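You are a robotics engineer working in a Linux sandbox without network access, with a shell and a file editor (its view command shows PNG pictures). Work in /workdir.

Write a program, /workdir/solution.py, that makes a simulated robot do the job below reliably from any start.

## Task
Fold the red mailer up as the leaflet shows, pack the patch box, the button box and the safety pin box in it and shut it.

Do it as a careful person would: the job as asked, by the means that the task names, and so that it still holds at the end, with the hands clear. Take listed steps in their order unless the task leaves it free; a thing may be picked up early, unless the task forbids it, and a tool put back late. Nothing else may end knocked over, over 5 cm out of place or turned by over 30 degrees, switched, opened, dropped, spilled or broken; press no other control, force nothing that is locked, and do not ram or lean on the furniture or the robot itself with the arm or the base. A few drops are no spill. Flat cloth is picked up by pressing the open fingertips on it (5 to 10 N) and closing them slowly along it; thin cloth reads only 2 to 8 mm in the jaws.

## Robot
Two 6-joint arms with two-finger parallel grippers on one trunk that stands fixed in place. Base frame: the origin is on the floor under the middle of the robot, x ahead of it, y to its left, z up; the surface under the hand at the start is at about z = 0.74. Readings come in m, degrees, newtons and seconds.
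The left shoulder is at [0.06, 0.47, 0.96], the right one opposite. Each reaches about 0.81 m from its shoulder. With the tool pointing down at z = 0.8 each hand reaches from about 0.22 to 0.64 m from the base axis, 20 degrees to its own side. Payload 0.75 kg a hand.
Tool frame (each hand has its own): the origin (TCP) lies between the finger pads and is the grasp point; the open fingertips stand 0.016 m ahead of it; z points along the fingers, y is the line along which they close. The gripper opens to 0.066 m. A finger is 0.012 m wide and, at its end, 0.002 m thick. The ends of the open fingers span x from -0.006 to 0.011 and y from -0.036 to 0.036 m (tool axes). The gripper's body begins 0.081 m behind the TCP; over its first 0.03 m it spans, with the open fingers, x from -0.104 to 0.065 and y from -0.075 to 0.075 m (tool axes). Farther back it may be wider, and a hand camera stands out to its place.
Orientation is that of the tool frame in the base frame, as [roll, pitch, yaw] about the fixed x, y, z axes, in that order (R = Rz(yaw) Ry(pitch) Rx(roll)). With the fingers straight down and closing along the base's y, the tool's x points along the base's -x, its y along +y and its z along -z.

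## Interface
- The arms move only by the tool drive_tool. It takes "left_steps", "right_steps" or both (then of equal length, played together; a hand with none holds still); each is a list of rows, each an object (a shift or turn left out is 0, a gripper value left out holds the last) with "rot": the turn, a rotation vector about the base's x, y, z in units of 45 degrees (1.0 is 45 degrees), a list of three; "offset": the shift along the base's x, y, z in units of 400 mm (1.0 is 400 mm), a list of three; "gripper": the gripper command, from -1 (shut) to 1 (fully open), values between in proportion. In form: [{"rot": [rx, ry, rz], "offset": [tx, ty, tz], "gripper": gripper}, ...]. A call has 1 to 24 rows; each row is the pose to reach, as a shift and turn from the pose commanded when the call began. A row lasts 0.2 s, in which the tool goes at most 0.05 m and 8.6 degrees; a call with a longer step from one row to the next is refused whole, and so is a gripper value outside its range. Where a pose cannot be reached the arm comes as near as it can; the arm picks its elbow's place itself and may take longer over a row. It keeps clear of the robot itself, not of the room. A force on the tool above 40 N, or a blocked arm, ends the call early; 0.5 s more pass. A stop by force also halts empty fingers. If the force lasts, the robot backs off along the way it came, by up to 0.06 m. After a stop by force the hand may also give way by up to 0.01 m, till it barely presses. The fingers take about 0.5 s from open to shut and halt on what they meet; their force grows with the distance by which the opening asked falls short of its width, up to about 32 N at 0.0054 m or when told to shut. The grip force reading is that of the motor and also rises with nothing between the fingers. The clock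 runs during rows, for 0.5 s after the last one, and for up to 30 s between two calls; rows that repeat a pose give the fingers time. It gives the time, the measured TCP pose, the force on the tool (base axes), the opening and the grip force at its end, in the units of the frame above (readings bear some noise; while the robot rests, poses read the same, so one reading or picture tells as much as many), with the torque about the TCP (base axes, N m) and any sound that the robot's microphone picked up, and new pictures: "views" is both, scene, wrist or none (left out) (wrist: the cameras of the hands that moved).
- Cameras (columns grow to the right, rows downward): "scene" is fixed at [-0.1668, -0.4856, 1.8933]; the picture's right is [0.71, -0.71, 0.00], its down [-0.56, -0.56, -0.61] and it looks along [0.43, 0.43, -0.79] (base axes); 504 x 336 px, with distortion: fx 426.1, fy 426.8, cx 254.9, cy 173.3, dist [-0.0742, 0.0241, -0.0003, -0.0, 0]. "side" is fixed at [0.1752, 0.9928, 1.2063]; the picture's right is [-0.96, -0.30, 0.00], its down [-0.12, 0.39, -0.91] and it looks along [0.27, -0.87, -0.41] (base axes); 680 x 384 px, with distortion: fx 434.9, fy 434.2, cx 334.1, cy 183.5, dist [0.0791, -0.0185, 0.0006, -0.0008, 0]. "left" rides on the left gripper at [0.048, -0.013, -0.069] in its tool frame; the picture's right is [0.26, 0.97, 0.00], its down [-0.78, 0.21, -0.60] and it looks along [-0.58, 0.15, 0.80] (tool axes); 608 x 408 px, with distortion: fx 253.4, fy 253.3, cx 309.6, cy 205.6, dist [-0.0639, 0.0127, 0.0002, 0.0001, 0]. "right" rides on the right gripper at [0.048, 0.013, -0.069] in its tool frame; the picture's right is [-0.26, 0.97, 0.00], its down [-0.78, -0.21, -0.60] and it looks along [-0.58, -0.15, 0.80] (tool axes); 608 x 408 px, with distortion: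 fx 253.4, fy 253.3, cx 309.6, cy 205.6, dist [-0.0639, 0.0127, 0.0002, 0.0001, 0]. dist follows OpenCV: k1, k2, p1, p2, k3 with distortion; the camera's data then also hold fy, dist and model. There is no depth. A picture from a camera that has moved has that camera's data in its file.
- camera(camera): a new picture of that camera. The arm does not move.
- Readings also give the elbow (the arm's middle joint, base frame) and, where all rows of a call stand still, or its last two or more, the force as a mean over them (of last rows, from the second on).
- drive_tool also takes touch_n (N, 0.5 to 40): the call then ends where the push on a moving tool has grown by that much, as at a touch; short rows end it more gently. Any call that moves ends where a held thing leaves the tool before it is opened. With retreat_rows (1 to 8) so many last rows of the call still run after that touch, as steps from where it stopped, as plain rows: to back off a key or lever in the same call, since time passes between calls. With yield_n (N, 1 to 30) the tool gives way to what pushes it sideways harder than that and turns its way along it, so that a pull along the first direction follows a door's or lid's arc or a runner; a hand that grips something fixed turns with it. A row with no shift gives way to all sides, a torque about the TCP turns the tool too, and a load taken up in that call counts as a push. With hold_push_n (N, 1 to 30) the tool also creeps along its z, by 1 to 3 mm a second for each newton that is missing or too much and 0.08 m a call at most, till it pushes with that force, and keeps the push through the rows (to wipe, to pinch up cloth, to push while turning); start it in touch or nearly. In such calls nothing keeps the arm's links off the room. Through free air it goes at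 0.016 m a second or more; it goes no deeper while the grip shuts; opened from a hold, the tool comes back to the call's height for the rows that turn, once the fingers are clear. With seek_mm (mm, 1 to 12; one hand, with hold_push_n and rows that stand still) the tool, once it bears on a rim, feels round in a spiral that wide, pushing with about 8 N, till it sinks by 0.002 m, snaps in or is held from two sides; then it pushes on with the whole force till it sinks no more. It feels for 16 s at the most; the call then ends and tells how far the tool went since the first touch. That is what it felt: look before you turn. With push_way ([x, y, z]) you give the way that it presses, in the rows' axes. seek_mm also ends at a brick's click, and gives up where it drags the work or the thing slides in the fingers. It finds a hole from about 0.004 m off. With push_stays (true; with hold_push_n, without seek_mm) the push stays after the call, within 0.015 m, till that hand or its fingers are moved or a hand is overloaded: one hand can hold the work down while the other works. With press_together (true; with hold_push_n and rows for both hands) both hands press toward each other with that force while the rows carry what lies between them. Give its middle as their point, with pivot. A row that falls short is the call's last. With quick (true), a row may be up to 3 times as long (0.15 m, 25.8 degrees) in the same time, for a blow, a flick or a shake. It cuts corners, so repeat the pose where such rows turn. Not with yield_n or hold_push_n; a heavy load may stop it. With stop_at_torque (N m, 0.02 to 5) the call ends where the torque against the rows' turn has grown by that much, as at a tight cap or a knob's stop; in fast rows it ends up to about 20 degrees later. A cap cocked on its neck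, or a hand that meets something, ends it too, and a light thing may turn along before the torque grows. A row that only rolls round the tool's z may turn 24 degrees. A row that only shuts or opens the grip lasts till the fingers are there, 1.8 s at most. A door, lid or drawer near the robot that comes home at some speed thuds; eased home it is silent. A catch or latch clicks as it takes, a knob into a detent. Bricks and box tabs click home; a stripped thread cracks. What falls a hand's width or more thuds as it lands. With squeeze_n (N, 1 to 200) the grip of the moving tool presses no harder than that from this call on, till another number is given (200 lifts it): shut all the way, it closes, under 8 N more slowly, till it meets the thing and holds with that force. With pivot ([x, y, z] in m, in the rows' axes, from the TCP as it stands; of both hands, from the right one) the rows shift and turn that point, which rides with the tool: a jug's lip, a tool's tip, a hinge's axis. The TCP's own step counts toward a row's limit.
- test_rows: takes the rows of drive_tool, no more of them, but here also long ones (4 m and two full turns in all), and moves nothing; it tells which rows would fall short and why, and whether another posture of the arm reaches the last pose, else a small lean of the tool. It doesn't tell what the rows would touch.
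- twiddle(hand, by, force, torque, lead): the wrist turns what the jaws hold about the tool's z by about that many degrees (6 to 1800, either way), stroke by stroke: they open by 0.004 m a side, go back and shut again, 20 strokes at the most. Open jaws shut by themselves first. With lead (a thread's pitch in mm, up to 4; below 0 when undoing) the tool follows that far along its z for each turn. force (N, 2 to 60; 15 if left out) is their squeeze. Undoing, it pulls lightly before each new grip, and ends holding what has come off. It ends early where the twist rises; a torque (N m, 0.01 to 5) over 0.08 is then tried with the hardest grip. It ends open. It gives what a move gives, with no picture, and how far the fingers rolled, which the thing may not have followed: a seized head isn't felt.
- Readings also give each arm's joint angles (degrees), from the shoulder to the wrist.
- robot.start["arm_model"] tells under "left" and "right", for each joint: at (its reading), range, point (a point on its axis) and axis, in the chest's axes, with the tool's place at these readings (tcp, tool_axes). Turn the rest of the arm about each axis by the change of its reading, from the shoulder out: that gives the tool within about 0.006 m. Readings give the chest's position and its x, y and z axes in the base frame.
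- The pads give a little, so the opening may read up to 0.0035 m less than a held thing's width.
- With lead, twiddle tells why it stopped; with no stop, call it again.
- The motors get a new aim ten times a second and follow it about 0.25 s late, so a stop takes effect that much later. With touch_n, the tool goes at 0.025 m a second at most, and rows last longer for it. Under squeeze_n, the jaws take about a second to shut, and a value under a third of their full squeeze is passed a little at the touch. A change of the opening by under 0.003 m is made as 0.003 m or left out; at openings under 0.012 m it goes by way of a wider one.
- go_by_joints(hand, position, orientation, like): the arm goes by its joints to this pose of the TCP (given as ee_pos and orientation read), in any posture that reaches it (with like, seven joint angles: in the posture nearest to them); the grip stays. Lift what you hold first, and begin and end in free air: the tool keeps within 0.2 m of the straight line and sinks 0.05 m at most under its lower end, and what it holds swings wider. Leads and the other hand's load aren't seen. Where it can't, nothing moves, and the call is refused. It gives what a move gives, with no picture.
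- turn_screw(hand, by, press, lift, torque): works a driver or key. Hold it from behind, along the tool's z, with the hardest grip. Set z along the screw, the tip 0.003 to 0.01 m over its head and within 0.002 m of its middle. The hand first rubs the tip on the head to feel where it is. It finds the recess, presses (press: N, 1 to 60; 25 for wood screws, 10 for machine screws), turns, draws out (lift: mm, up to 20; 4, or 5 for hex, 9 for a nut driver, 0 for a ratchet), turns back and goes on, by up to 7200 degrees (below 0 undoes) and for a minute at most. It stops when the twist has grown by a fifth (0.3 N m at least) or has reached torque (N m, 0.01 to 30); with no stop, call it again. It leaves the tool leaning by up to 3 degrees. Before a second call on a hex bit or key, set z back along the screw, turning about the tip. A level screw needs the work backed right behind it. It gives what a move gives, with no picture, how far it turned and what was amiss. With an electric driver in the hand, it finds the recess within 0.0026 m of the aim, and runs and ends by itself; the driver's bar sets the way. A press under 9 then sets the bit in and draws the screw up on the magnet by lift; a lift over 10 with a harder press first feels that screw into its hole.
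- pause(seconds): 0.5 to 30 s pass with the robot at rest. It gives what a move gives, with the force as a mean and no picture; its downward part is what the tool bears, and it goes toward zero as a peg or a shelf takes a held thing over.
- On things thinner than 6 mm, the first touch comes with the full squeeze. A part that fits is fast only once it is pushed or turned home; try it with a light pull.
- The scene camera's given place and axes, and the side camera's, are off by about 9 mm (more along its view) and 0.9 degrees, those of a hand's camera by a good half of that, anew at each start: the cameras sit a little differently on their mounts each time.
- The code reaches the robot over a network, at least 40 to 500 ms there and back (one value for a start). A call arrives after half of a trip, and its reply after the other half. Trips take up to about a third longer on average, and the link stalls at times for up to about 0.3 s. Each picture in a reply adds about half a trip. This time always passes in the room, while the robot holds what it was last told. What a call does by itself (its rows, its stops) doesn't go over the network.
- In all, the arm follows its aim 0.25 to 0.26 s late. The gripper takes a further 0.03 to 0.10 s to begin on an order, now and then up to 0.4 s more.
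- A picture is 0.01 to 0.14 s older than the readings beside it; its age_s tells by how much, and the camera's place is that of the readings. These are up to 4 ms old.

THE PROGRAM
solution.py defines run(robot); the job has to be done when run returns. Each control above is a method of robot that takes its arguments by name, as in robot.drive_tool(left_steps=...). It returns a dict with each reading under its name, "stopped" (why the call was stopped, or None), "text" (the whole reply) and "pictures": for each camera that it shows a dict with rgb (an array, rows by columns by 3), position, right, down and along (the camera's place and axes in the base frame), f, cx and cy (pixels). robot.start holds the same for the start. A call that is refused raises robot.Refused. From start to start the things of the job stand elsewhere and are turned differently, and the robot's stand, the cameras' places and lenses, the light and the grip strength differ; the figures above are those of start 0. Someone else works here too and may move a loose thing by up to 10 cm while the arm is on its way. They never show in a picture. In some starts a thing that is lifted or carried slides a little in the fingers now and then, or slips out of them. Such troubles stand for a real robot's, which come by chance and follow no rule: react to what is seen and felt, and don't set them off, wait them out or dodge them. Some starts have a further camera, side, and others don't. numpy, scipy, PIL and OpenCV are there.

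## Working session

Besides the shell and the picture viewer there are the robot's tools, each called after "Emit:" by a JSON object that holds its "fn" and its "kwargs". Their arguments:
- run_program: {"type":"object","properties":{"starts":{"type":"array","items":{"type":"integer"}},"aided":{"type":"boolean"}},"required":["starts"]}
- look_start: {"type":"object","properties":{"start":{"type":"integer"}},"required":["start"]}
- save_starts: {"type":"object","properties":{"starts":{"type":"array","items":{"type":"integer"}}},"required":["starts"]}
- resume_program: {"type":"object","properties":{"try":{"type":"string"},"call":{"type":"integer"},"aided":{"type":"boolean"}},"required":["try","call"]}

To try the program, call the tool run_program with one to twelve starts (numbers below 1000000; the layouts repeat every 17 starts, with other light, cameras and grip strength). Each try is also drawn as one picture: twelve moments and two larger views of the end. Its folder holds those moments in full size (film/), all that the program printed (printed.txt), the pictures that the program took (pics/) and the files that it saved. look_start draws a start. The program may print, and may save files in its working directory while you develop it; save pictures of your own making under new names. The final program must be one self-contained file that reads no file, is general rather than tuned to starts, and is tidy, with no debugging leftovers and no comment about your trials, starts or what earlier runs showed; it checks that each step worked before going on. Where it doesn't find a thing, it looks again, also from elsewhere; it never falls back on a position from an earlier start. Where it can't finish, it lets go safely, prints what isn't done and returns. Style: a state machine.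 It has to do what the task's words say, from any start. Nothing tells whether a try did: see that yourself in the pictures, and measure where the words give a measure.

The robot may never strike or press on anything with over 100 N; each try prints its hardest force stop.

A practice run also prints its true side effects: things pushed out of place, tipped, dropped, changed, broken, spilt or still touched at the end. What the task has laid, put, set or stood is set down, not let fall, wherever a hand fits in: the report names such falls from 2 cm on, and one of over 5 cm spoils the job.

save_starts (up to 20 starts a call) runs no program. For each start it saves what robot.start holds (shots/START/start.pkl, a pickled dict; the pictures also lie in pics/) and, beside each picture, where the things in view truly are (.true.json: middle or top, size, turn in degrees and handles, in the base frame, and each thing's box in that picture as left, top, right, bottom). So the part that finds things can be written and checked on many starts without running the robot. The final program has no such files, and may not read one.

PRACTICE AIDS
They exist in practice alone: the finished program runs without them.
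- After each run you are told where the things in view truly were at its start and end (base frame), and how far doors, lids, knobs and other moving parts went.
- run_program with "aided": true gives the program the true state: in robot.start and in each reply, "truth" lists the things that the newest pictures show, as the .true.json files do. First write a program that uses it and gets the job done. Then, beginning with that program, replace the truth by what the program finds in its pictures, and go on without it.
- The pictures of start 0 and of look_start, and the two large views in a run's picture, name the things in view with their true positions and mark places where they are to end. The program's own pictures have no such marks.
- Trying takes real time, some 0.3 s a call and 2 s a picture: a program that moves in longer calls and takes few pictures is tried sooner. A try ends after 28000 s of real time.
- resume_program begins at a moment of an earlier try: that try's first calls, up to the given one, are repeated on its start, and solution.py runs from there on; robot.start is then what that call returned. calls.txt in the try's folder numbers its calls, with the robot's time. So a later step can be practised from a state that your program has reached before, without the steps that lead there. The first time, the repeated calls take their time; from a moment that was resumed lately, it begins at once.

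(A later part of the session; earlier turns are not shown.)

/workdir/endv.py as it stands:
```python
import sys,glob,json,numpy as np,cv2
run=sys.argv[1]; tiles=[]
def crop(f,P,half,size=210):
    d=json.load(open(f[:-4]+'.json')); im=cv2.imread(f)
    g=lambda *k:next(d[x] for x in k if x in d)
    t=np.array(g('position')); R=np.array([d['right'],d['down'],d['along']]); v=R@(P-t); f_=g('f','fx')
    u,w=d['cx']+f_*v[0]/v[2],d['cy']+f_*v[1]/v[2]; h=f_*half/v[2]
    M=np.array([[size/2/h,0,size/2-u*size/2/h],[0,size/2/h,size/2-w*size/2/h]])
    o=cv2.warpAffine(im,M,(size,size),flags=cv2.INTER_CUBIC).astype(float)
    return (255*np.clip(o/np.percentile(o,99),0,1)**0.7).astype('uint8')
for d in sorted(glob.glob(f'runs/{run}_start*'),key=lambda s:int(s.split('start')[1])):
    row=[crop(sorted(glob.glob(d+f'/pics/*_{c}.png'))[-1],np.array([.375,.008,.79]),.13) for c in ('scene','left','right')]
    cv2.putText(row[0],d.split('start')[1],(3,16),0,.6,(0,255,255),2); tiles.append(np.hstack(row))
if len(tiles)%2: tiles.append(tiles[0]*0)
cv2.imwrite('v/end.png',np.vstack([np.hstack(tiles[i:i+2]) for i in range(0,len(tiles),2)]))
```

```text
truly, parts that move: red mailer right inner wall turns from 90 (shut) to 0 (open) degrees: 0 at the start, 0 to 107.5 on the way, 89.8 at the end; red mailer right wall top turns from 90 (shut) to 0 (open) degrees: 0 at the start, -0.2 to 98.8 on the way, 89.6 at the end; red mailer back wall turns from 90 (shut) to 0 (open) degrees: -0 at the start, -0 to 90.9 on the way, 90.9 at the end; red mailer left back ear turns from 90 (shut) to 0 (open) degrees: 0 at the start, -25.3 to 152.6 on the way, 89.5 at the end; red mailer left outer wall turns from 90 (shut) to 0 (open) degrees: -0 at the start, -1 to 90.3 on the way, 89.6 at the end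; red mailer right front ear turns from 90 (shut) to 0 (open) degrees: -0 at the start, -23.8 to 153.9 on the way, 89.5 at the end; red mailer right outer wall turns from 90 (shut) to 0 (open) degrees: -0 at the start, -2 to 90.3 on the way, 89.6 at the end; red mailer left wall top turns from 90 (shut) to 0 (open) degrees: 0 at the start, 0 to 99.2 on the way, 90.4 at the end

start 108: the program ran to its end; ended at 1469 s after 711 calls; force stops 0; side effects: none; picture: runs/084_start108/film.png
truly, at the start (base frame, m): red mailer middle [0.418, 0.246, 0.741], turned -86.0 degrees; patch box middle [0.431, -0.123, 0.748], turned -113.0 degrees; red mailer inside top [0.422, 0.246, 0.743], turned -86.0 degrees; button box middle [0.327, -0.075, 0.748], turned -95.0 degrees; safety pin box middle [0.54, -0.121, 0.748], turned -98.0 degrees; red mailer right inner wall middle [0.434, 0.032, 0.741], turned to 0.0 degrees (shut 90.0, open 0.0); red mailer right wall top middle [0.431, 0.071, 0.741], turned to 0.0 degrees (shut 90.0, open 0.0); red mailer right front ear middle [0.333, 0.118, 0.741], turned to -0.0 degrees (shut 90.0, open 0.0); red mailer right outer wall middle [0.428, 0.111, 0.741], turned to -0.0 degrees (shut 90.0, open 0.0); red mailer right back ear middle [0.521, 0.131, 0.741], turned to 0.0 degrees (shut 90.0, open 0.0); red mailer front wall middle [0.323, 0.239, 0.741], turned to 0.0 degrees (shut 90.0, open 0.0); red mailer left front ear middle [0.315, 0.36, 0.741], turned to -0.0 degrees (shut 90.0, open 0.0); red mailer right lid wing middle [0.615, 0.145, 0.741], turned to 0.0 degrees (shut 90.0, open 0.0); red mailer back wall middle [0.514, 0.253, 0.741], turned to -0.0 degrees (shut 90.0, open 0.0); red mailer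 left outer wall middle [0.408, 0.38, 0.741], turned to -0.0 degrees (shut 90.0, open 0.0)
truly, at the end (base frame, m): red mailer middle [0.362, 0.013, 0.741], turned -90.0 degrees; patch box middle [0.369, 0.066, 0.751], turned -1.0 degrees; red mailer inside top [0.366, 0.013, 0.743], turned -90.0 degrees; button box middle [0.361, -0.043, 0.751], turned 1.0 degrees; safety pin box middle [0.363, 0.01, 0.751], turned 0.0 degrees; red mailer left wall top middle [0.362, 0.108, 0.815], turned to 89.6 degrees (shut 90.0, open 0.0); red mailer left front ear middle [0.329, 0.108, 0.777], turned to 89.5 degrees (shut 90.0, open 0.0); red mailer right wall top middle [0.361, -0.082, 0.814], turned to 90.7 degrees (shut 90.0, open 0.0); red mailer left outer wall middle [0.362, 0.111, 0.778], turned to 89.6 degrees (shut 90.0, open 0.0); red mailer left inner wall middle [0.362, 0.104, 0.779], turned to 89.8 degrees (shut 90.0, open 0.0); red mailer left lid wing middle [0.363, 0.099, 0.785], turned to 92.0 degrees (shut 90.0, open 0.0); tea towel middle [0.452, 0.651, 0.76], its own corners [[0.495, 0.638, 0.741], [0.531, 0.758, 0.742], [0.454, 0.738, 0.742], [0.337, 0.594, 0.741]], 24% lying open; red mailer left back ear middle [0.394, 0.108, 0.776], turned to 89.5 degrees (shut 90.0, open 0.0); red mailer right front ear middle [0.328, -0.082, 0.777], turned to 89.5 degrees (shut 90.0, open 0.0); red mailer right outer wall middle [0.361, -0.086, 0.778], turned to 89.6 degrees (shut 90.0, open 0.0); red mailer right inner wall middle [0.361, -0.079, 0.778], turned to 88.8 degrees (shut 90.0, open 0.0)
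truly, parts that move: red mailer right inner wall turns from 90 (shut) to 0 (open) degrees: 0 at the start, 0 to 109.6 on the way, 88.8 at the end; red mailer right wall top turns from 90 (shut) to 0 (open) degrees: 0 at the start, -0.5 to 99.2 on the way, 90.7 at the end; red mailer right front ear turns from 90 (shut) to 0 (open) degrees: -0 at the start, -27.8 to 152.7 on the way, 89.5 at the end; red mailer right outer wall turns from 90 (shut) to 0 (open) degrees: -0 at the start, -1.7 to 90.3 on the way, 89.6 at the end; red mailer right back ear turns from 90 (shut) to 0 (open) degrees: 0 at the start, -22.2 to 154.6 on the way, 89.5 at the end; red mailer front wall turns from 90 (shut) to 0 (open) degrees: 0 at the start, 0 to 148.4 on the way, 89.3 at the end; red mailer left front ear turns from 90 (shut) to 0 (open) degrees: -0 at the start, -27.8 to 151.4 on the way, 89.5 at the end; red mailer right lid wing turns from 90 (shut) to 0 (open) degrees: 0 at the start, -8 to 160.2 on the way, 90.8 at the end

start 109: the program ran to its end; ended at 1367 s after 740 calls; force stops 0; side effects: none; picture: runs/084_start109/film.png
truly, at the start (base frame, m): red mailer middle [0.415, 0.293, 0.741], turned -85.0 degrees; patch box middle [0.455, -0.036, 0.748], turned -94.0 degrees; red mailer inside top [0.419, 0.293, 0.743], turned -85.0 degrees; button box middle [0.345, -0.072, 0.748], turned -85.0 degrees; safety pin box middle [0.531, -0.058, 0.748], turned -77.0 degrees; red mailer right inner wall middle [0.435, 0.079, 0.741], turned to 0.0 degrees (shut 90.0, open 0.0); red mailer right wall top middle [0.431, 0.118, 0.741], turned to 0.0 degrees (shut 90.0, open 0.0); red mailer front wall middle [0.32, 0.284, 0.741], turned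 to 0.0 degrees (shut 90.0, open 0.0); red mailer right front ear middle [0.332, 0.163, 0.741], turned to -0.0 degrees (shut 90.0, open 0.0); red mailer right outer wall middle [0.427, 0.158, 0.741], turned to -0.0 degrees (shut 90.0, open 0.0); red mailer left front ear middle [0.31, 0.405, 0.741], turned to -0.0 degrees (shut 90.0, open 0.0); red mailer left outer wall middle [0.403, 0.427, 0.741], turned to -0.0 degrees (shut 90.0, open 0.0); red mailer back wall middle [0.51, 0.301, 0.741], turned to -0.0 degrees (shut 90.0, open 0.0); red mailer left wall top middle [0.399, 0.467, 0.741], turned to 0.0 degrees (shut 90.0, open 0.0); red mailer left back ear middle [0.498, 0.422, 0.741], turned to 0.0 degrees (shut 90.0, open 0.0); red mailer left inner wall middle [0.395, 0.506, 0.741], turned to 0.0 degrees (shut 90.0, open 0.0)
truly, at the end (base frame, m): red mailer middle [0.377, 0.006, 0.741], turned -90.0 degrees; patch box middle [0.381, 0.059, 0.751], turned -1.0 degrees; red mailer inside top [0.381, 0.006, 0.743], turned -90.0 degrees; button box middle [0.38, -0.052, 0.751], turned -1.0 degrees; safety pin box middle [0.382, 0.001, 0.751], turned 0.0 degrees; red mailer left wall top middle [0.377, 0.102, 0.815], turned to 89.3 degrees (shut 90.0, open 0.0); red mailer right wall top middle [0.376, -0.089, 0.814], turned to 91.1 degrees (shut 90.0, open 0.0); red mailer left front ear middle [0.344, 0.102, 0.777], turned to 89.5 degrees (shut 90.0, open 0.0); red mailer left outer wall middle [0.377, 0.105, 0.778], turned to 89.6 degrees (shut 90.0, open 0.0); red mailer left lid wing middle [0.379, 0.093, 0.785], turned to 90.0 degrees (shut 90.0, open 0.0); red mailer left inner wall middle [0.377, 0.098, 0.779], turned to 90.2 degrees (shut 90.0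, open 0.0); red mailer right front ear middle [0.343, -0.089, 0.777], turned to 89.5 degrees (shut 90.0, open 0.0); red mailer right outer wall middle [0.376, -0.092, 0.778], turned to 89.6 degrees (shut 90.0, open 0.0); red mailer left back ear middle [0.409, 0.101, 0.776], turned to 89.5 degrees (shut 90.0, open 0.0); red mailer right inner wall middle [0.376, -0.085, 0.778], turned to 88.3 degrees (shut 90.0, open 0.0); red mailer right lid wing middle [0.378, -0.081, 0.785], turned to 90.1 degrees (shut 90.0, open 0.0)
truly, parts that move: red mailer right inner wall turns from 90 (shut) to 0 (open) degrees: 0 at the start, 0 to 108.5 on the way, 88.3 at the end; red mailer right wall top turns from 90 (shut) to 0 (open) degrees: 0 at the start, -0.2 to 98.9 on the way, 91.1 at the end; red mailer front wall turns from 90 (shut) to 0 (open) degrees: 0 at the start, 0 to 148.7 on the way, 89.4 at the end; red mailer right front ear turns from 90 (shut) to 0 (open) degrees: -0 at the start, -28.9 to 148.3 on the way, 89.5 at the end; red mailer right outer wall turns from 90 (shut) to 0 (open) degrees: -0 at the start, -2.2 to 90.2 on the way, 89.6 at the end; red mailer left front ear turns from 90 (shut) to 0 (open) degrees: -0 at the start, -28.9 to 148.7 on the way, 89.5 at the end; red mailer left outer wall turns from 90 (shut) to 0 (open) degrees: -0 at the start, -0.3 to 90.2 on the way, 89.6 at the end; red mailer back wall turns from 90 (shut) to 0 (open) degrees: -0 at the start, -0 to 90.8 on the way, 90.8 at the end

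start 110: the program ran to its end; ended at 1378 s after 727 calls; force stops 0; side effects: none; picture: runs/084_start110/film.png
truly, at the start (base frame, m): red mailer middle [0.378, 0.315, 0.741], turned -83.0 degrees; patch box middle [0.373, -0.034, 0.748], turned -100.0 degrees; red mailer inside top [0.382, 0.316, 0.743], turned -83.0 degrees; button box middle [0.276, -0.061, 0.748], turned -75.0 degrees; safety pin box middle [0.496, -0.06, 0.748], turned -72.0 degrees; red mailer right inner wall middle [0.403, 0.102, 0.741], turned to 0.0 degrees (shut 90.0, open 0.0); red mailer back wall middle [0.473, 0.326, 0.741], turned to -0.0 degrees (shut 90.0, open 0.0); red mailer left back ear middle [0.458, 0.447, 0.741], turned to 0.0 degrees (shut 90.0, open 0.0); red mailer right wall top middle [0.399, 0.141, 0.741], turned to 0.0 degrees (shut 90.0, open 0.0); red mailer left outer wall middle [0.363, 0.449, 0.741], turned to -0.0 degrees (shut 90.0, open 0.0); red mailer left wall top middle [0.358, 0.489, 0.741], turned to 0.0 degrees (shut 90.0, open 0.0); red mailer lid middle [0.567, 0.337, 0.741], turned to -0.0 degrees (shut 90.0, open 0.0); red mailer left lid wing middle [0.553, 0.451, 0.741], turned to 0.0 degrees (shut 90.0, open 0.0); red mailer right outer wall middle [0.394, 0.181, 0.741], turned to -0.0 degrees (shut 90.0, open 0.0); red mailer right front ear middle [0.299, 0.183, 0.741], turned to -0.0 degrees (shut 90.0, open 0.0); red mailer front wall middle [0.284, 0.304, 0.741], turned to 0.0 degrees (shut 90.0, open 0.0)
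truly, at the end (base frame, m): red mailer middle [0.379, 0.007, 0.741], turned -89.0 degrees; patch box middle [0.383, 0.057, 0.751], turned 0.0 degrees; red mailer inside top [0.383, 0.007, 0.743], turned -89.0 degrees; button box middle [0.383, -0.052, 0.751], turned 2.0 degrees; safety pin box middle [0.383, 0.002, 0.751], turned 1.0 degrees; red mailer left wall top middle [0.377, 0.102, 0.815], turned to 89.0 degrees (shut 90.0, open 0.0); red mailer right wall top middle [0.381, -0.088, 0.814], turned to 90.7 degrees (shut 90.0, open 0.0); red mailer left front ear middle [0.345, 0.102, 0.777], turned to 89.5 degrees (shut 90.0, open 0.0); red mailer left outer wall middle [0.377, 0.106, 0.778], turned to 89.6 degrees (shut 90.0, open 0.0); red mailer left lid wing middle [0.379, 0.094, 0.785], turned to 89.9 degrees (shut 90.0, open 0.0); red mailer left inner wall middle [0.378, 0.099, 0.779], turned to 90.4 degrees (shut 90.0, open 0.0); red mailer right front ear middle [0.348, -0.089, 0.777], turned to 89.5 degrees (shut 90.0, open 0.0); red mailer right outer wall middle [0.381, -0.091, 0.778], turned to 89.6 degrees (shut 90.0, open 0.0); red mailer left back ear middle [0.409, 0.103, 0.776], turned to 89.5 degrees (shut 90.0, open 0.0); red mailer right inner wall middle [0.381, -0.084, 0.778], turned to 88.7 degrees (shut 90.0, open 0.0); red mailer right lid wing middle [0.383, -0.079, 0.785], turned to 90.7 degrees (shut 90.0, open 0.0)
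truly, parts that move: red mailer right inner wall turns from 90 (shut) to 0 (open) degrees: 0 at the start, 0 to 109.5 on the way, 88.7 at the end; red mailer back wall turns from 90 (shut) to 0 (open) degrees: -0 at the start, -0 to 90.9 on the way, 90.9 at the end; red mailer left back ear turns from 90 (shut) to 0 (open) degrees: 0 at the start, -23.9 to 153 on the way, 89.5 at the end; red mailer right wall top turns from 90 (shut) to 0 (open) degrees: 0 at the start, -0.5 to 98.9 on the way, 90.7 at the end; red mailer left outer wall turns from 90 (shut) to 0 (open) degrees: -0 at the start, -0.4 to 90.3 on the way, 89.6 at the end; red mailer left wall top turns from 90 (shut) to 0 (open) degrees: 0 at the start, 0 to 99.3 on the way, 89 at the end; red mailer lid turns from 90 (shut) to 0 (open) degrees: -0 at the start, -29 to 91.4 on the way, 91.3 at the end; red mailer left lid wing turns from 90 (shut) to 0 (open) degrees: 0 at the start, -19.4 to 159.3 on the way, 89.9 at the end

start 111: the program ran to its end; ended at 1328 s after 742 calls; force stops 0; side effects: none; picture: runs/084_start111/film.png
truly, at the start (base frame, m): red mailer middle [0.377, 0.286, 0.741], turned -84.0 degrees; patch box middle [0.401, -0.105, 0.748], turned -94.0 degrees; red mailer inside top [0.381, 0.286, 0.743], turned -84.0 degrees; button box middle [0.282, -0.034, 0.748], turned -76.0 degrees; safety pin box middle [0.476, -0.042, 0.748], turned -85.0 degrees; red mailer front wall middle [0.283, 0.276, 0.741], turned to 0.0 degrees (shut 90.0, open 0.0); red mailer right front ear middle [0.296, 0.155, 0.741], turned to -0.0 degrees (shut 90.0, open 0.0); red mailer right outer wall middle [0.391, 0.151, 0.741], turned to -0.0 degrees (shut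 90.0, open 0.0); red mailer right inner wall middle [0.399, 0.073, 0.741], turned to 0.0 degrees (shut 90.0, open 0.0); red mailer right wall top middle [0.395, 0.112, 0.741], turned to 0.0 degrees (shut 90.0, open 0.0); red mailer back wall middle [0.472, 0.295, 0.741], turned to -0.0 degrees (shut 90.0, open 0.0); red mailer right back ear middle [0.483, 0.175, 0.741], turned to 0.0 degrees (shut 90.0, open 0.0); red mailer left front ear middle [0.271, 0.397, 0.741], turned to -0.0 degrees (shut 90.0, open 0.0); red mailer left outer wall middle [0.363, 0.42, 0.741], turned to -0.0 degrees (shut 90.0, open 0.0); red mailer left back ear middle [0.458, 0.416, 0.741], turned to 0.0 degrees (shut 90.0, open 0.0); red mailer left wall top middle [0.359, 0.46, 0.741], turned to 0.0 degrees (shut 90.0, open 0.0)
truly, at the end (base frame, m): red mailer middle [0.376, 0.01, 0.741], turned -89.0 degrees; patch box middle [0.378, 0.061, 0.751], turned -2.0 degrees; red mailer inside top [0.38, 0.01, 0.743], turned -89.0 degrees; button box middle [0.378, -0.047, 0.751], turned 2.0 degrees; safety pin box middle [0.379, 0.006, 0.751], turned 1.0 degrees; red mailer left wall top middle [0.375, 0.105, 0.815], turned to 90.2 degrees (shut 90.0, open 0.0); red mailer right wall top middle [0.378, -0.085, 0.814], turned to 91.3 degrees (shut 90.0, open 0.0); red mailer left front ear middle [0.342, 0.104, 0.777], turned to 89.5 degrees (shut 90.0, open 0.0); red mailer left outer wall middle [0.375, 0.108, 0.778], turned to 89.6 degrees (shut 90.0, open 0.0); red mailer left lid wing middle [0.377, 0.097, 0.785], turned to 90.0 degrees (shut 90.0, open 0.0); red mailer left inner wall middle [0.375, 0.101, 0.779], turned to 89.3 degrees (shut 90.0, open 0.0); red mailer left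 back ear middle [0.407, 0.105, 0.776], turned to 89.5 degrees (shut 90.0, open 0.0); red mailer right front ear middle [0.345, -0.086, 0.777], turned to 89.5 degrees (shut 90.0, open 0.0); red mailer right outer wall middle [0.378, -0.089, 0.778], turned to 89.6 degrees (shut 90.0, open 0.0); red mailer right lid wing middle [0.38, -0.077, 0.785], turned to 89.7 degrees (shut 90.0, open 0.0); red mailer right inner wall middle [0.378, -0.082, 0.778], turned to 88.1 degrees (shut 90.0, open 0.0)
truly, parts that move: red mailer front wall turns from 90 (shut) to 0 (open) degrees: 0 at the start, 0 to 150.1 on the way, 89.4 at the end; red mailer right front ear turns from 90 (shut) to 0 (open) degrees: -0 at the start, -34.9 to 150.7 on the way, 89.5 at the end; red mailer right outer wall turns from 90 (shut) to 0 (open) degrees: -0 at the start, -2.1 to 90.3 on the way, 89.6 at the end; red mailer right inner wall turns from 90 (shut) to 0 (open) degrees: 0 at the start, 0 to 108.4 on the way, 88.1 at the end; red mailer right wall top turns from 90 (shut) to 0 (open) degrees: 0 at the start, -0.2 to 99.3 on the way, 91.3 at the end; red mailer back wall turns from 90 (shut) to 0 (open) degrees: -0 at the start, -0 to 90.9 on the way, 90.9 at the end; red mailer right back ear turns from 90 (shut) to 0 (open) degrees: 0 at the start, -24.8 to 155.8 on the way, 89.5 at the end; red mailer left front ear turns from 90 (shut) to 0 (open) degrees: -0 at the start, -34.9 to 151.6 on the way, 89.5 at the end

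start 112: the program ran to its end; ended at 1420 s after 709 calls; force stops 0; side effects: none; picture: runs/084_start112/film.png
truly, at the start (base frame, m): red mailer middle [0.422, 0.262, 0.741], turned -85.0 degrees; patch box middle [0.42, -0.115, 0.748], turned -75.0 degrees; red mailer inside top [0.426, 0.262, 0.743], turned -85.0 degrees; button box middle [0.332, -0.127, 0.748], turned -79.0 degrees; safety pin box middle [0.519, -0.101, 0.748], turned -88.0 degrees; red mailer front wall middle [0.327, 0.254, 0.741], turned to 0.0 degrees (shut 90.0, open 0.0); red mailer right outer wall middle [0.433, 0.127, 0.741], turned to -0.0 degrees (shut 90.0, open 0.0); red mailer right front ear middle [0.338, 0.133, 0.741], turned to -0.0 degrees (shut 90.0, open 0.0); red mailer right wall top middle [0.436, 0.088, 0.741], turned to 0.0 degrees (shut 90.0, open 0.0); red mailer back wall middle [0.518, 0.27, 0.741], turned to -0.0 degrees (shut 90.0, open 0.0); red mailer right back ear middle [0.526, 0.148, 0.741], turned to 0.0 degrees (shut 90.0, open 0.0); red mailer right inner wall middle [0.439, 0.048, 0.741], turned to 0.0 degrees (shut 90.0, open 0.0); red mailer left front ear middle [0.319, 0.375, 0.741], turned to -0.0 degrees (shut 90.0, open 0.0); red mailer left outer wall middle [0.412, 0.396, 0.741], turned to -0.0 degrees (shut 90.0, open 0.0); red mailer left back ear middle [0.506, 0.39, 0.741], turned to 0.0 degrees (shut 90.0, open 0.0); red mailer left wall top middle [0.408, 0.436, 0.741], turned to 0.0 degrees (shut 90.0, open 0.0)
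truly, at the end (base frame, m): red mailer middle [0.374, 0.01, 0.741], turned -89.0 degrees; patch box middle [0.376, 0.062, 0.751], turned 0.0 degrees; red mailer inside top [0.378, 0.01, 0.743], turned -89.0 degrees; button box middle [0.376, -0.046, 0.751], turned 3.0 degrees; safety pin box middle [0.374, 0.006, 0.751], turned 1.0 degrees; red mailer left wall top middle [0.371, 0.105, 0.815], turned to 88.7 degrees (shut 90.0, open 0.0); red mailer left front ear middle [0.338, 0.104, 0.777], turned to 89.5 degrees (shut 90.0, open 0.0); red mailer left outer wall middle [0.371, 0.108, 0.778], turned to 89.6 degrees (shut 90.0, open 0.0); red mailer right wall top middle [0.376, -0.086, 0.815], turned to 89.6 degrees (shut 90.0, open 0.0); red mailer left inner wall middle [0.371, 0.101, 0.779], turned to 90.7 degrees (shut 90.0, open 0.0); red mailer left lid wing middle [0.373, 0.096, 0.785], turned to 90.5 degrees (shut 90.0, open 0.0); tea towel middle [0.452, 0.651, 0.76], its own corners [[0.495, 0.638, 0.741], [0.531, 0.758, 0.742], [0.454, 0.738, 0.742], [0.337, 0.594, 0.741]], 24% lying open; red mailer left back ear middle [0.403, 0.105, 0.776], turned to 89.5 degrees (shut 90.0, open 0.0); red mailer right front ear middle [0.343, -0.086, 0.777], turned to 89.6 degrees (shut 90.0, open 0.0); red mailer right outer wall middle [0.376, -0.089, 0.778], turned to 89.6 degrees (shut 90.0, open 0.0); red mailer right inner wall middle [0.376, -0.082, 0.779], turned to 89.8 degrees (shut 90.0, open 0.0)
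truly, parts that move: red mailer front wall turns from 90 (shut) to 0 (open) degrees: 0 at the start, 0 to 149.7 on the way, 89.4 at the end; red mailer right outer wall turns from 90 (shut) to 0 (open) degrees: -0 at the start, -1.4 to 90.2 on the way, 89.6 at the end; red mailer right front ear turns from 90 (shut) to 0 (open) degrees: -0 at the start, -33.3 to 159 on the way, 89.6 at the end; red mailer right wall top turns from 90 (shut) to 0 (open) degrees: 0 at the start, 0 to 96.6 on the way, 89.6 at the end; red mailer back wall turns from 90 (shut) to 0 (open) degrees: -0 at the start, -0 to 90.9 on the way, 90.9 at the end; red mailer right back ear turns from 90 (shut) to 0 (open) degrees: 0 at the start, -25.4 to 152.9 on the way, 89.5 at the end; red mailer right inner wall turns from 90 (shut) to 0 (open) degrees: 0 at the start, 0 to 110 on the way, 89.8 at the end; red mailer left front ear turns from 90 (shut) to 0 (open) degrees: -0 at the start, -33.3 to 151.6 on the way, 89.5 at the end

start 113: the program ran to its end; ended at 1488 s after 807 calls; force stops 0; side effects: none; picture: runs/084_start113/film.png
truly, at the start (base frame, m): red mailer middle [0.377, 0.277, 0.741], turned -85.0 degrees; patch box middle [0.401, -0.068, 0.748], turned -86.0 degrees; red mailer inside top [0.381, 0.278, 0.743], turned -85.0 degrees; button box middle [0.298, -0.078, 0.748], turned -118.0 degrees; safety pin box middle [0.477, -0.031, 0.748], turned -96.0 degrees; red mailer front wall middle [0.282, 0.269, 0.741], turned to 0.0 degrees (shut 90.0, open 0.0); red mailer left front ear middle [0.273, 0.39, 0.741], turned to -0.0 degrees (shut 90.0, open 0.0); red mailer left outer wall middle [0.365, 0.412, 0.741], turned to -0.0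 degrees (shut 90.0, open 0.0); red mailer right inner wall middle [0.396, 0.064, 0.741], turned to 0.0 degrees (shut 90.0, open 0.0); red mailer left wall top middle [0.362, 0.451, 0.741], turned to 0.0 degrees (shut 90.0, open 0.0); red mailer back wall middle [0.472, 0.286, 0.741], turned to -0.0 degrees (shut 90.0, open 0.0); red mailer right front ear middle [0.294, 0.148, 0.741], turned to -0.0 degrees (shut 90.0, open 0.0); red mailer right wall top middle [0.392, 0.103, 0.741], turned to 0.0 degrees (shut 90.0, open 0.0); red mailer left back ear middle [0.46, 0.406, 0.741], turned to 0.0 degrees (shut 90.0, open 0.0); red mailer right outer wall middle [0.389, 0.143, 0.741], turned to -0.0 degrees (shut 90.0, open 0.0); red mailer left inner wall middle [0.358, 0.49, 0.741], turned to 0.0 degrees (shut 90.0, open 0.0)
truly, at the end (base frame, m): red mailer middle [0.381, 0.012, 0.741], turned -90.0 degrees; patch box middle [0.387, 0.064, 0.751], turned -1.0 degrees; red mailer inside top [0.385, 0.012, 0.743], turned -90.0 degrees; button box middle [0.385, -0.046, 0.751], turned 1.0 degrees; safety pin box middle [0.386, 0.007, 0.751], turned 0.0 degrees; red mailer left wall top middle [0.381, 0.108, 0.815], turned to 88.8 degrees (shut 90.0, open 0.0); red mailer left front ear middle [0.348, 0.108, 0.777], turned to 89.5 degrees (shut 90.0, open 0.0); red mailer left outer wall middle [0.381, 0.111, 0.778], turned to 89.6 degrees (shut 90.0, open 0.0); red mailer right wall top middle [0.381, -0.083, 0.815], turned to 89.9 degrees (shut 90.0, open 0.0); red mailer left lid wing middle [0.383, 0.099, 0.785], turned to 90.2 degrees (shut 90.0, open 0.0); red mailer left inner wall middle [0.381, 0.104, 0.779], turned to 90.6 degrees (shut 90.0, open 0.0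); red mailer left back ear middle [0.413, 0.107, 0.776], turned to 89.5 degrees (shut 90.0, open 0.0); red mailer right front ear middle [0.348, -0.083, 0.777], turned to 89.6 degrees (shut 90.0, open 0.0); red mailer right outer wall middle [0.381, -0.086, 0.778], turned to 89.6 degrees (shut 90.0, open 0.0); tea towel middle [0.402, 0.701, 0.76], its own corners [[0.445, 0.688, 0.741], [0.481, 0.808, 0.742], [0.404, 0.788, 0.742], [0.287, 0.644, 0.741]], 24% lying open; red mailer right inner wall middle [0.381, -0.079, 0.779], turned to 89.5 degrees (shut 90.0, open 0.0)
truly, parts that move: red mailer front wall turns from 90 (shut) to 0 (open) degrees: 0 at the start, 0 to 147.5 on the way, 89.4 at the end; red mailer left front ear turns from 90 (shut) to 0 (open) degrees: -0 at the start, -26.5 to 151.1 on the way, 89.5 at the end; red mailer left outer wall turns from 90 (shut) to 0 (open) degrees: -0 at the start, -1.2 to 90.3 on the way, 89.6 at the end; red mailer right inner wall turns from 90 (shut) to 0 (open) degrees: 0 at the start, 0 to 109.9 on the way, 89.5 at the end; red mailer left wall top turns from 90 (shut) to 0 (open) degrees: 0 at the start, -0.2 to 98.5 on the way, 88.8 at the end; red mailer back wall turns from 90 (shut) to 0 (open) degrees: -0 at the start, -0 to 90.9 on the way, 90.9 at the end; red mailer right front ear turns from 90 (shut) to 0 (open) degrees: -0 at the start, -26.5 to 153.1 on the way, 89.6 at the end; red mailer right wall top turns from 90 (shut) to 0 (open) degrees: 0 at the start, -0.2 to 97.9 on the way, 89.9 at the end

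start 114: the program ran to its end; ended at 1297 s after 741 calls; force stops 0; side effects: none; picture: runs/084_start114/film.png
truly, at the start (base frame, m): red mailer middle [0.419, 0.298, 0.741], turned -86.0 degrees; patch box middle [0.413, -0.07, 0.748], turned -100.0 degrees; red mailer inside top [0.423, 0.298, 0.743], turned -86.0 degrees; button box middle [0.334, -0.038, 0.748], turned -101.0 degrees; safety pin box middle [0.511, -0.074, 0.748], turned -81.0 degrees; red mailer front wall middle [0.324, 0.291, 0.741], turned to 0.0 degrees (shut 90.0, open 0.0); red mailer back wall middle [0.514, 0.305, 0.741], turned to -0.0 degrees (shut 90.0, open 0.0); red mailer right front ear middle [0.334, 0.17, 0.741], turned to -0.0 degrees (shut 90.0, open 0.0); red mailer right outer wall middle [0.428, 0.163, 0.741], turned to -0.0 degrees (shut 90.0, open 0.0); red mailer left front ear middle [0.316, 0.412, 0.741], turned to -0.0 degrees (shut 90.0, open 0.0); red mailer left outer wall middle [0.409, 0.432, 0.741], turned to -0.0 degrees (shut 90.0, open 0.0); red mailer right back ear middle [0.521, 0.183, 0.741], turned to 0.0 degrees (shut 90.0, open 0.0); red mailer right wall top middle [0.431, 0.123, 0.741], turned to 0.0 degrees (shut 90.0, open 0.0); red mailer left back ear middle [0.504, 0.426, 0.741], turned to 0.0 degrees (shut 90.0, open 0.0); red mailer left wall top middle [0.406, 0.472, 0.741], turned to 0.0 degrees (shut 90.0, open 0.0); red mailer right inner wall middle [0.434, 0.084, 0.741], turned to 0.0 degrees (shut 90.0, open 0.0)
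truly, at the end (base frame, m): red mailer middle [0.375, 0.006, 0.741], turned -89.0 degrees; patch box middle [0.381, 0.057, 0.751], turned 0.0 degrees; red mailer inside top [0.379, 0.006, 0.743], turned -89.0 degrees; button box middle [0.381, -0.051, 0.751], turned 2.0 degrees; safety pin box middle [0.376, 0.001, 0.751], turned -179.0 degrees; red mailer left wall top middle [0.374, 0.101, 0.815], turned to 89.2 degrees (shut 90.0, open 0.0); red mailer right wall top middle [0.377, -0.089, 0.815], turned to 90.2 degrees (shut 90.0, open 0.0); red mailer left front ear middle [0.341, 0.101, 0.777], turned to 89.5 degrees (shut 90.0, open 0.0); red mailer left outer wall middle [0.374, 0.105, 0.778], turned to 89.6 degrees (shut 90.0, open 0.0); red mailer left lid wing middle [0.376, 0.093, 0.785], turned to 90.1 degrees (shut 90.0, open 0.0); red mailer left inner wall middle [0.374, 0.097, 0.779], turned to 90.3 degrees (shut 90.0, open 0.0); red mailer right front ear middle [0.344, -0.09, 0.777], turned to 89.5 degrees (shut 90.0, open 0.0); red mailer right outer wall middle [0.377, -0.093, 0.778], turned to 89.6 degrees (shut 90.0, open 0.0); red mailer left back ear middle [0.406, 0.101, 0.776], turned to 89.5 degrees (shut 90.0, open 0.0); red mailer right inner wall middle [0.377, -0.085, 0.779], turned to 89.3 degrees (shut 90.0, open 0.0); red mailer right lid wing middle [0.378, -0.08, 0.785], turned to 91.9 degrees (shut 90.0, open 0.0)
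truly, parts that move: red mailer front wall turns from 90 (shut) to 0 (open) degrees: 0 at the start, 0 to 149 on the way, 89.3 at the end; red mailer back wall turns from 90 (shut) to 0 (open) degrees: -0 at the start, -0 to 91 on the way, 91 at the end; red mailer right front ear turns from 90 (shut) to 0 (open) degrees: -0 at the start, -30.2 to 153.4 on the way, 89.5 at the end; red mailer right outer wall turns from 90 (shut) to 0 (open) degrees: -0 at the start, -1.7 to 90.3 on the way, 89.6 at the end; red mailer left front ear turns from 90 (shut) to 0 (open) degrees: -0 at the start, -30.2 to 150.8 on the way, 89.5 at the end; red mailer left outer wall turns from 90 (shut) to 0 (open) degrees: -0 at the start, -1.1 to 90.2 on the way, 89.6 at the end; red mailer right back ear turns from 90 (shut) to 0 (open) degrees: 0 at the start, -24.5 to 155.7 on the way, 89.5 at the end; red mailer right wall top turns from 90 (shut) to 0 (open) degrees: 0 at the start, -0.2 to 98.5 on the way, 90.2 at the end

start 122: the program ran to its end; ended at 1408 s after 719 calls; force stops 0; side effects: none; picture: runs/084_start122/film.png
truly, at the start (base frame, m): red mailer middle [0.415, 0.36, 0.741], turned -83.0 degrees; patch box middle [0.443, -0.029, 0.748], turned -79.0 degrees; red mailer inside top [0.419, 0.36, 0.743], turned -83.0 degrees; button box middle [0.324, -0.013, 0.748], turned -103.0 degrees; safety pin box middle [0.529, -0.011, 0.748], turned -102.0 degrees; red mailer front wall middle [0.321, 0.348, 0.741], turned to 0.0 degrees (shut 90.0, open 0.0); red mailer left front ear middle [0.307, 0.469, 0.741], turned to -0.0 degrees (shut 90.0, open 0.0); red mailer right inner wall middle [0.441, 0.147, 0.741], turned to 0.0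 degrees (shut 90.0, open 0.0); red mailer left outer wall middle [0.399, 0.494, 0.741], turned to -0.0 degrees (shut 90.0, open 0.0); red mailer right front ear middle [0.336, 0.228, 0.741], turned to -0.0 degrees (shut 90.0, open 0.0); red mailer right wall top middle [0.436, 0.186, 0.741], turned to 0.0 degrees (shut 90.0, open 0.0); red mailer left wall top middle [0.394, 0.533, 0.741], turned to 0.0 degrees (shut 90.0, open 0.0); red mailer back wall middle [0.51, 0.371, 0.741], turned to -0.0 degrees (shut 90.0, open 0.0); red mailer left back ear middle [0.494, 0.491, 0.741], turned to 0.0 degrees (shut 90.0, open 0.0); red mailer right outer wall middle [0.431, 0.226, 0.741], turned to -0.0 degrees (shut 90.0, open 0.0); red mailer left inner wall middle [0.389, 0.572, 0.741], turned to 0.0 degrees (shut 90.0, open 0.0)
truly, at the end (base frame, m): red mailer middle [0.382, 0.009, 0.741], turned -88.0 degrees; patch box middle [0.386, 0.061, 0.751], turned 1.0 degrees; red mailer inside top [0.386, 0.009, 0.743], turned -88.0 degrees; button box middle [0.387, -0.046, 0.751], turned 2.0 degrees; safety pin box middle [0.384, 0.006, 0.751], turned 2.0 degrees; red mailer left wall top middle [0.379, 0.104, 0.815], turned to 89.7 degrees (shut 90.0, open 0.0); red mailer right wall top middle [0.385, -0.086, 0.815], turned to 89.5 degrees (shut 90.0, open 0.0); red mailer left front ear middle [0.346, 0.103, 0.777], turned to 89.5 degrees (shut 90.0, open 0.0); red mailer left outer wall middle [0.379, 0.108, 0.778], turned to 89.6 degrees (shut 90.0, open 0.0); red mailer left inner wall middle [0.379, 0.101, 0.779], turned to 89.7 degrees (shut 90.0, open 0.0); red mailer left lid wing middle [0.381, 0.096, 0.785], turned to 91.7 degrees (shut 90.0, open 0.0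); red mailer left back ear middle [0.411, 0.105, 0.776], turned to 89.5 degrees (shut 90.0, open 0.0); red mailer right front ear middle [0.352, -0.087, 0.777], turned to 89.5 degrees (shut 90.0, open 0.0); red mailer right outer wall middle [0.385, -0.089, 0.778], turned to 89.6 degrees (shut 90.0, open 0.0); red mailer right inner wall middle [0.385, -0.082, 0.779], turned to 90.0 degrees (shut 90.0, open 0.0); red mailer right lid wing middle [0.386, -0.077, 0.785], turned to 91.6 degrees (shut 90.0, open 0.0)
truly, parts that move: red mailer front wall turns from 90 (shut) to 0 (open) degrees: 0 at the start, 0 to 149.3 on the way, 89.4 at the end; red mailer left front ear turns from 90 (shut) to 0 (open) degrees: -0 at the start, -31.3 to 151.3 on the way, 89.5 at the end; red mailer right inner wall turns from 90 (shut) to 0 (open) degrees: 0 at the start, 0 to 110.7 on the way, 90 at the end; red mailer left outer wall turns from 90 (shut) to 0 (open) degrees: -0 at the start, -0.4 to 89.9 on the way, 89.6 at the end; red mailer right front ear turns from 90 (shut) to 0 (open) degrees: -0 at the start, -31.3 to 152.2 on the way, 89.5 at the end; red mailer right wall top turns from 90 (shut) to 0 (open) degrees: 0 at the start, -0.4 to 99.2 on the way, 89.5 at the end; red mailer left wall top turns from 90 (shut) to 0 (open) degrees: 0 at the start, 0 to 98.3 on the way, 89.7 at the end; red mailer back wall turns from 90 (shut) to 0 (open) degrees: -0 at the start, -0 to 91 on the way, 91 at the end

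start 137: the program ran to its end; ended at 2098 s after 984 calls; force stops 0; side effects: none; picture: runs/084_start137/film.png
truly, at the start (base frame, m): red mailer middle [0.37, 0.355, 0.741], turned -79.0 degrees; patch box middle [0.386, -0.039, 0.748], turned -107.0 degrees; red mailer inside top [0.374, 0.356, 0.743], turned -79.0 degrees; button box middle [0.296, -0.005, 0.748], turned -90.0 degrees; safety pin box middle [0.494, 0.028, 0.748], turned -81.0 degrees; red mailer right inner wall middle [0.411, 0.145, 0.741], turned to 0.0 degrees (shut 90.0, open 0.0); red mailer right front ear middle [0.301, 0.218, 0.741], turned to -0.0 degrees (shut 90.0, open 0.0); red mailer right wall top middle [0.404, 0.183, 0.741], turned to 0.0 degrees (shut 90.0, open 0.0); red mailer right outer wall middle [0.396, 0.222, 0.741], turned to -0.0 degrees (shut 90.0, open 0.0); red mailer front wall middle [0.277, 0.337, 0.741], turned to 0.0 degrees (shut 90.0, open 0.0); red mailer right back ear middle [0.486, 0.254, 0.741], turned to 0.0 degrees (shut 90.0, open 0.0); red mailer left outer wall middle [0.344, 0.487, 0.741], turned to -0.0 degrees (shut 90.0, open 0.0); red mailer left front ear middle [0.255, 0.456, 0.741], turned to -0.0 degrees (shut 90.0, open 0.0); red mailer back wall middle [0.464, 0.373, 0.741], turned to -0.0 degrees (shut 90.0, open 0.0); red mailer left wall top middle [0.337, 0.527, 0.741], turned to 0.0 degrees (shut 90.0, open 0.0); red mailer left back ear middle [0.439, 0.492, 0.741], turned to 0.0 degrees (shut 90.0, open 0.0)
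truly, at the end (base frame, m): red mailer middle [0.373, 0.02, 0.741], turned -91.0 degrees; patch box middle [0.377, 0.069, 0.751], turned -1.0 degrees; red mailer inside top [0.377, 0.02, 0.743], turned -91.0 degrees; button box middle [0.38, -0.035, 0.751], turned 2.0 degrees; safety pin box middle [0.374, 0.012, 0.751], turned 180.0 degrees; red mailer left wall top middle [0.374, 0.115, 0.815], turned to 89.0 degrees (shut 90.0, open 0.0); red mailer left front ear middle [0.341, 0.115, 0.777], turned to 89.5 degrees (shut 90.0, open 0.0); red mailer left outer wall middle [0.374, 0.118, 0.778], turned to 89.6 degrees (shut 90.0, open 0.0); red mailer left inner wall middle [0.374, 0.111, 0.779], turned to 90.4 degrees (shut 90.0, open 0.0); red mailer left lid wing middle [0.375, 0.106, 0.785], turned to 90.9 degrees (shut 90.0, open 0.0); red mailer right wall top middle [0.372, -0.076, 0.814], turned to 90.6 degrees (shut 90.0, open 0.0); red mailer left back ear middle [0.406, 0.114, 0.776], turned to 89.5 degrees (shut 90.0, open 0.0); red mailer right front ear middle [0.339, -0.075, 0.777], turned to 89.5 degrees (shut 90.0, open 0.0); red mailer right outer wall middle [0.372, -0.079, 0.778], turned to 89.6 degrees (shut 90.0, open 0.0); red mailer right inner wall middle [0.372, -0.072, 0.778], turned to 88.9 degrees (shut 90.0, open 0.0); red mailer right lid wing middle [0.374, -0.067, 0.785], turned to 91.8 degrees (shut 90.0, open 0.0)
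truly, parts that move: red mailer right inner wall turns from 90 (shut) to 0 (open) degrees: 0 at the start, 0 to 109.7 on the way, 88.9 at the end; red mailer right front ear turns from 90 (shut) to 0 (open) degrees: -0 at the start, -28.3 to 152.7 on the way, 89.5 at the end; red mailer right wall top turns from 90 (shut) to 0 (open) degrees: 0 at the start, -0.2 to 98.7 on the way, 90.6 at the end; red mailer right outer wall turns from 90 (shut) to 0 (open) degrees: -0 at the start, -0.9 to 90.3 on the way, 89.6 at the end; red mailer front wall turns from 90 (shut) to 0 (open) degrees: 0 at the start, 0 to 148.6 on the way, 89.3 at the end; red mailer right back ear turns from 90 (shut) to 0 (open) degrees: 0 at the start, -25.2 to 156.8 on the way, 89.5 at the end; red mailer left outer wall turns from 90 (shut) to 0 (open) degrees: -0 at the start, -0.4 to 90.3 on the way, 89.6 at the end; red mailer left front ear turns from 90 (shut) to 0 (open) degrees: -0 at the start, -28.3 to 151.2 on the way, 89.5 at the end
Stopped while trying to reach the safety pin box: stopped in row 5 (right hand): the force on the tool changed by as much as was asked; the commanded pose now lies on the row's line, as far along as the tool got
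Stopped while trying to reach the safety pin box: stopped in row 5 (right hand): the held thing left the tool; the commanded pose is now the measured one
```

```bash
cd /workdir; python3 endv.py 084; awk 'NR>590 && NR<930' runs/084_start137/calls.txt | awk '{printf "%s:%s:%s ", $1,int($2),substr($4,1,1)}'; echo;  ls runs/084_start137/pics/*.png | xargs -n1 basename | awk -F_ '$1>=600 && $1<=990' | sed 's/.png//' | tr '\n' ' '
```

```text
591:1328:d 592:1331:d 593:1334:d 594:1336:d 595:1338:d 596:1341:d 597:1343:d 598:1346:d 599:1347:p 600:1348:c 601:1349:d 602:1352:d 603:1353:d 604:1355:d 605:1356:d 606:1358:d 607:1359:d 608:1361:d 609:1363:d 610:1365:d 611:1368:d 612:1369:d 613:1371:p 614:1371:c 615:1372:c 616:1372:c 617:1376:p 618:1376:c 619:1379:g 620:1381:d 621:1382:d 622:1385:d 623:1387:d 624:1391:d 625:1392:d 626:1395:d 627:1396:d 628:1398:p 629:1398:c 630:1399:c 631:1399:c 632:1406:p 633:1406:c 634:1409:d 635:1412:g 636:1414:g 637:1417:d 638:1418:g 639:1420:d 640:1421:p 641:1422:c 642:1424:d 643:1425:d 644:1427:d 645:1428:d 646:1430:d 647:1431:d 648:1433:d 649:1435:d 650:1438:d 651:1440:d 652:1442:d 653:1444:d 654:1447:d 655:1449:d 656:1450:p 657:1451:c 658:1453:d 659:1455:d 660:1456:d 661:1458:d 662:1460:d 663:1461:d 664:1463:d 665:1465:d 666:1468:d 667:1470:d 668:1471:p 669:1472:c 670:1472:c 671:1473:c 672:1476:p 673:1477:c 674:1479:g 675:1482:d 676:1483:d 677:1485:d 678:1486:d 679:1488:d 680:1490:d 681:1492:d 682:1496:d 683:1498:d 684:1500:d 685:1502:d 686:1503:p 687:1504:c 688:1504:c 689:1505:c 690:1509:p 691:1509:c 692:1512:d 693:1514:d 694:1516:d 695:1518:d 696:1520:d 697:1521:p 698:1522:c 699:1523:c 700:1523:c 701:1528:p 702:1529:c 703:1531:d 704:1534:d 705:1535:d 706:1537:d 707:1539:d 708:1540:p 709:1541:c 710:1542:c 711:1542:c 712:1546:p 713:1547:c 714:1550:d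 715:1552:g 716:1554:g 717:1558:d 718:1559:g 719:1561:d 720:1562:p 721:1563:c 722:1566:g 723:1568:g 724:1570:g 725:1571:p 726:1571:c 727:1572:c 728:1575:g 729:1577:g 730:1578:p 731:1579:c 732:1579:c 733:1582:g 734:1584:g 735:1585:p 736:1586:c 737:1587:c 738:1588:g 739:1590:g 740:1591:p 741:1592:c 742:1593:c 743:1593:c 744:1597:g 745:1599:g 746:1604:d 747:1608:d 748:1612:d 749:1613:g 750:1615:d 751:1617:p 752:1617:c 753:1618:c 754:1624:g 755:1626:d 756:1627:p 757:1628:c 758:1631:g 759:1632:g 760:1634:g 761:1636:p 762:1636:c 763:1637:c 764:1639:g 765:1641:d 766:1642:p 767:1643:c 768:1645:d 769:1646:d 770:1648:d 771:1649:d 772:1651:d 773:1654:d 774:1658:d 775:1661:g 776:1663:g 777:1664:p 778:1665:c 779:1666:c 780:1673:g 781:1674:d 782:1676:p 783:1676:c 784:1680:g 785:1681:g 786:1683:g 787:1684:p 788:1685:c 789:1685:c 790:1688:g 791:1689:d 792:1691:p 793:1691:c 794:1694:d 795:1695:d 796:1697:d 797:1698:d 798:1700:d 799:1703:d 800:1706:d 801:1708:d 802:1712:d 803:1715:g 804:1716:g 805:1718:p 806:1718:c 807:1719:c 808:1725:g 809:1727:d 810:1729:p 811:1729:c 812:1732:d 813:1733:d 814:1735:d 815:1737:d 816:1740:d 817:1742:d 818:1744:d 819:1746:p 820:1746:c 821:1748:d 822:1749:d 823:1751:d 824:1753:d 825:1755:d 826:1757:d 827:1759:p 828:1759:c 829:1762:g 830:1764:g 831:1768:d 832:1772:d 833:1776:d 834:1778:g 835:1780:d 836:1781:p 837:1782:c 838:1782:c 839:1786:g 840:1788:d 841:1793:d 842:1794:p 843:1795:c 844:1795:c 845:1796:c 846:1800:p 847:1800:c 848:1803:g 849:1806:d 850:1807:g 851:1809:d 852:1810:p 853:1811:c 854:1813:d 855:1814:d 856:1817:d 857:1819:d 858:1821:d 859:1823:d 860:1826:d 861:1828:d 862:1831:d 863:1832:p 864:1832:c 865:1834:d 866:1836:d 867:1838:d 868:1840:d 869:1841:d 870:1843:d 871:1844:d 872:1846:d 873:1848:d 874:1850:d 875:1853:d 876:1854:d 877:1855:p 878:1856:c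 879:1857:c 880:1857:c 881:1861:p 882:1862:c 883:1864:d 884:1865:p 885:1865:c 886:1866:c 887:1867:c 888:1870:p 889:1871:c 890:1873:g 891:1876:d 892:1877:d 893:1879:d 894:1882:d 895:1884:d 896:1887:d 897:1889:d 898:1892:d 899:1893:p 900:1894:c 901:1894:c 902:1895:c 903:1899:p 904:1900:c 905:1904:d 906:1907:d 907:1909:g 908:1913:g 909:1917:d 910:1918:d 911:1920:d 912:1922:d 913:1924:g 914:1927:g 915:1931:d 916:1936:d 917:1939:p 918:1942:d 919:1944:d 920:1947:g 921:1949:d 922:1950:p 923:1951:c 924:1951:c 925:1954:p 926:1954:c 927:1955:c 928:1957:g 929:1960:d 
606_scene 607_left 623_scene 624_right 633_right 646_right 660_scene 661_right 662_left 664_right 675_scene 676_right 677_left 679_right 687_right 703_right 715_scene 716_right 717_left 719_right 733_scene 734_right 735_left 737_right 744_scene 745_right 746_left 748_right 755_scene 756_right 757_left 759_right 767_right 772_right 773_scene 777_right 778_scene 782_right 783_scene 787_scene 788_left 789_right 798_scene 799_left 803_right 808_right 809_scene 813_right 824_scene 825_left 829_right 834_right 835_scene 839_right 852_scene 853_left 857_right 866_right 874_right 883_scene 884_left 889_scene 890_right 891_left 893_right 899_right 910_right 924_scene 925_right 926_left 928_right 931_scene 932_right 933_left 935_right 946_scene 947_right 948_left 950_right 969_scene 970_right 972_scene 973_right 981_scene 982_right 
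```

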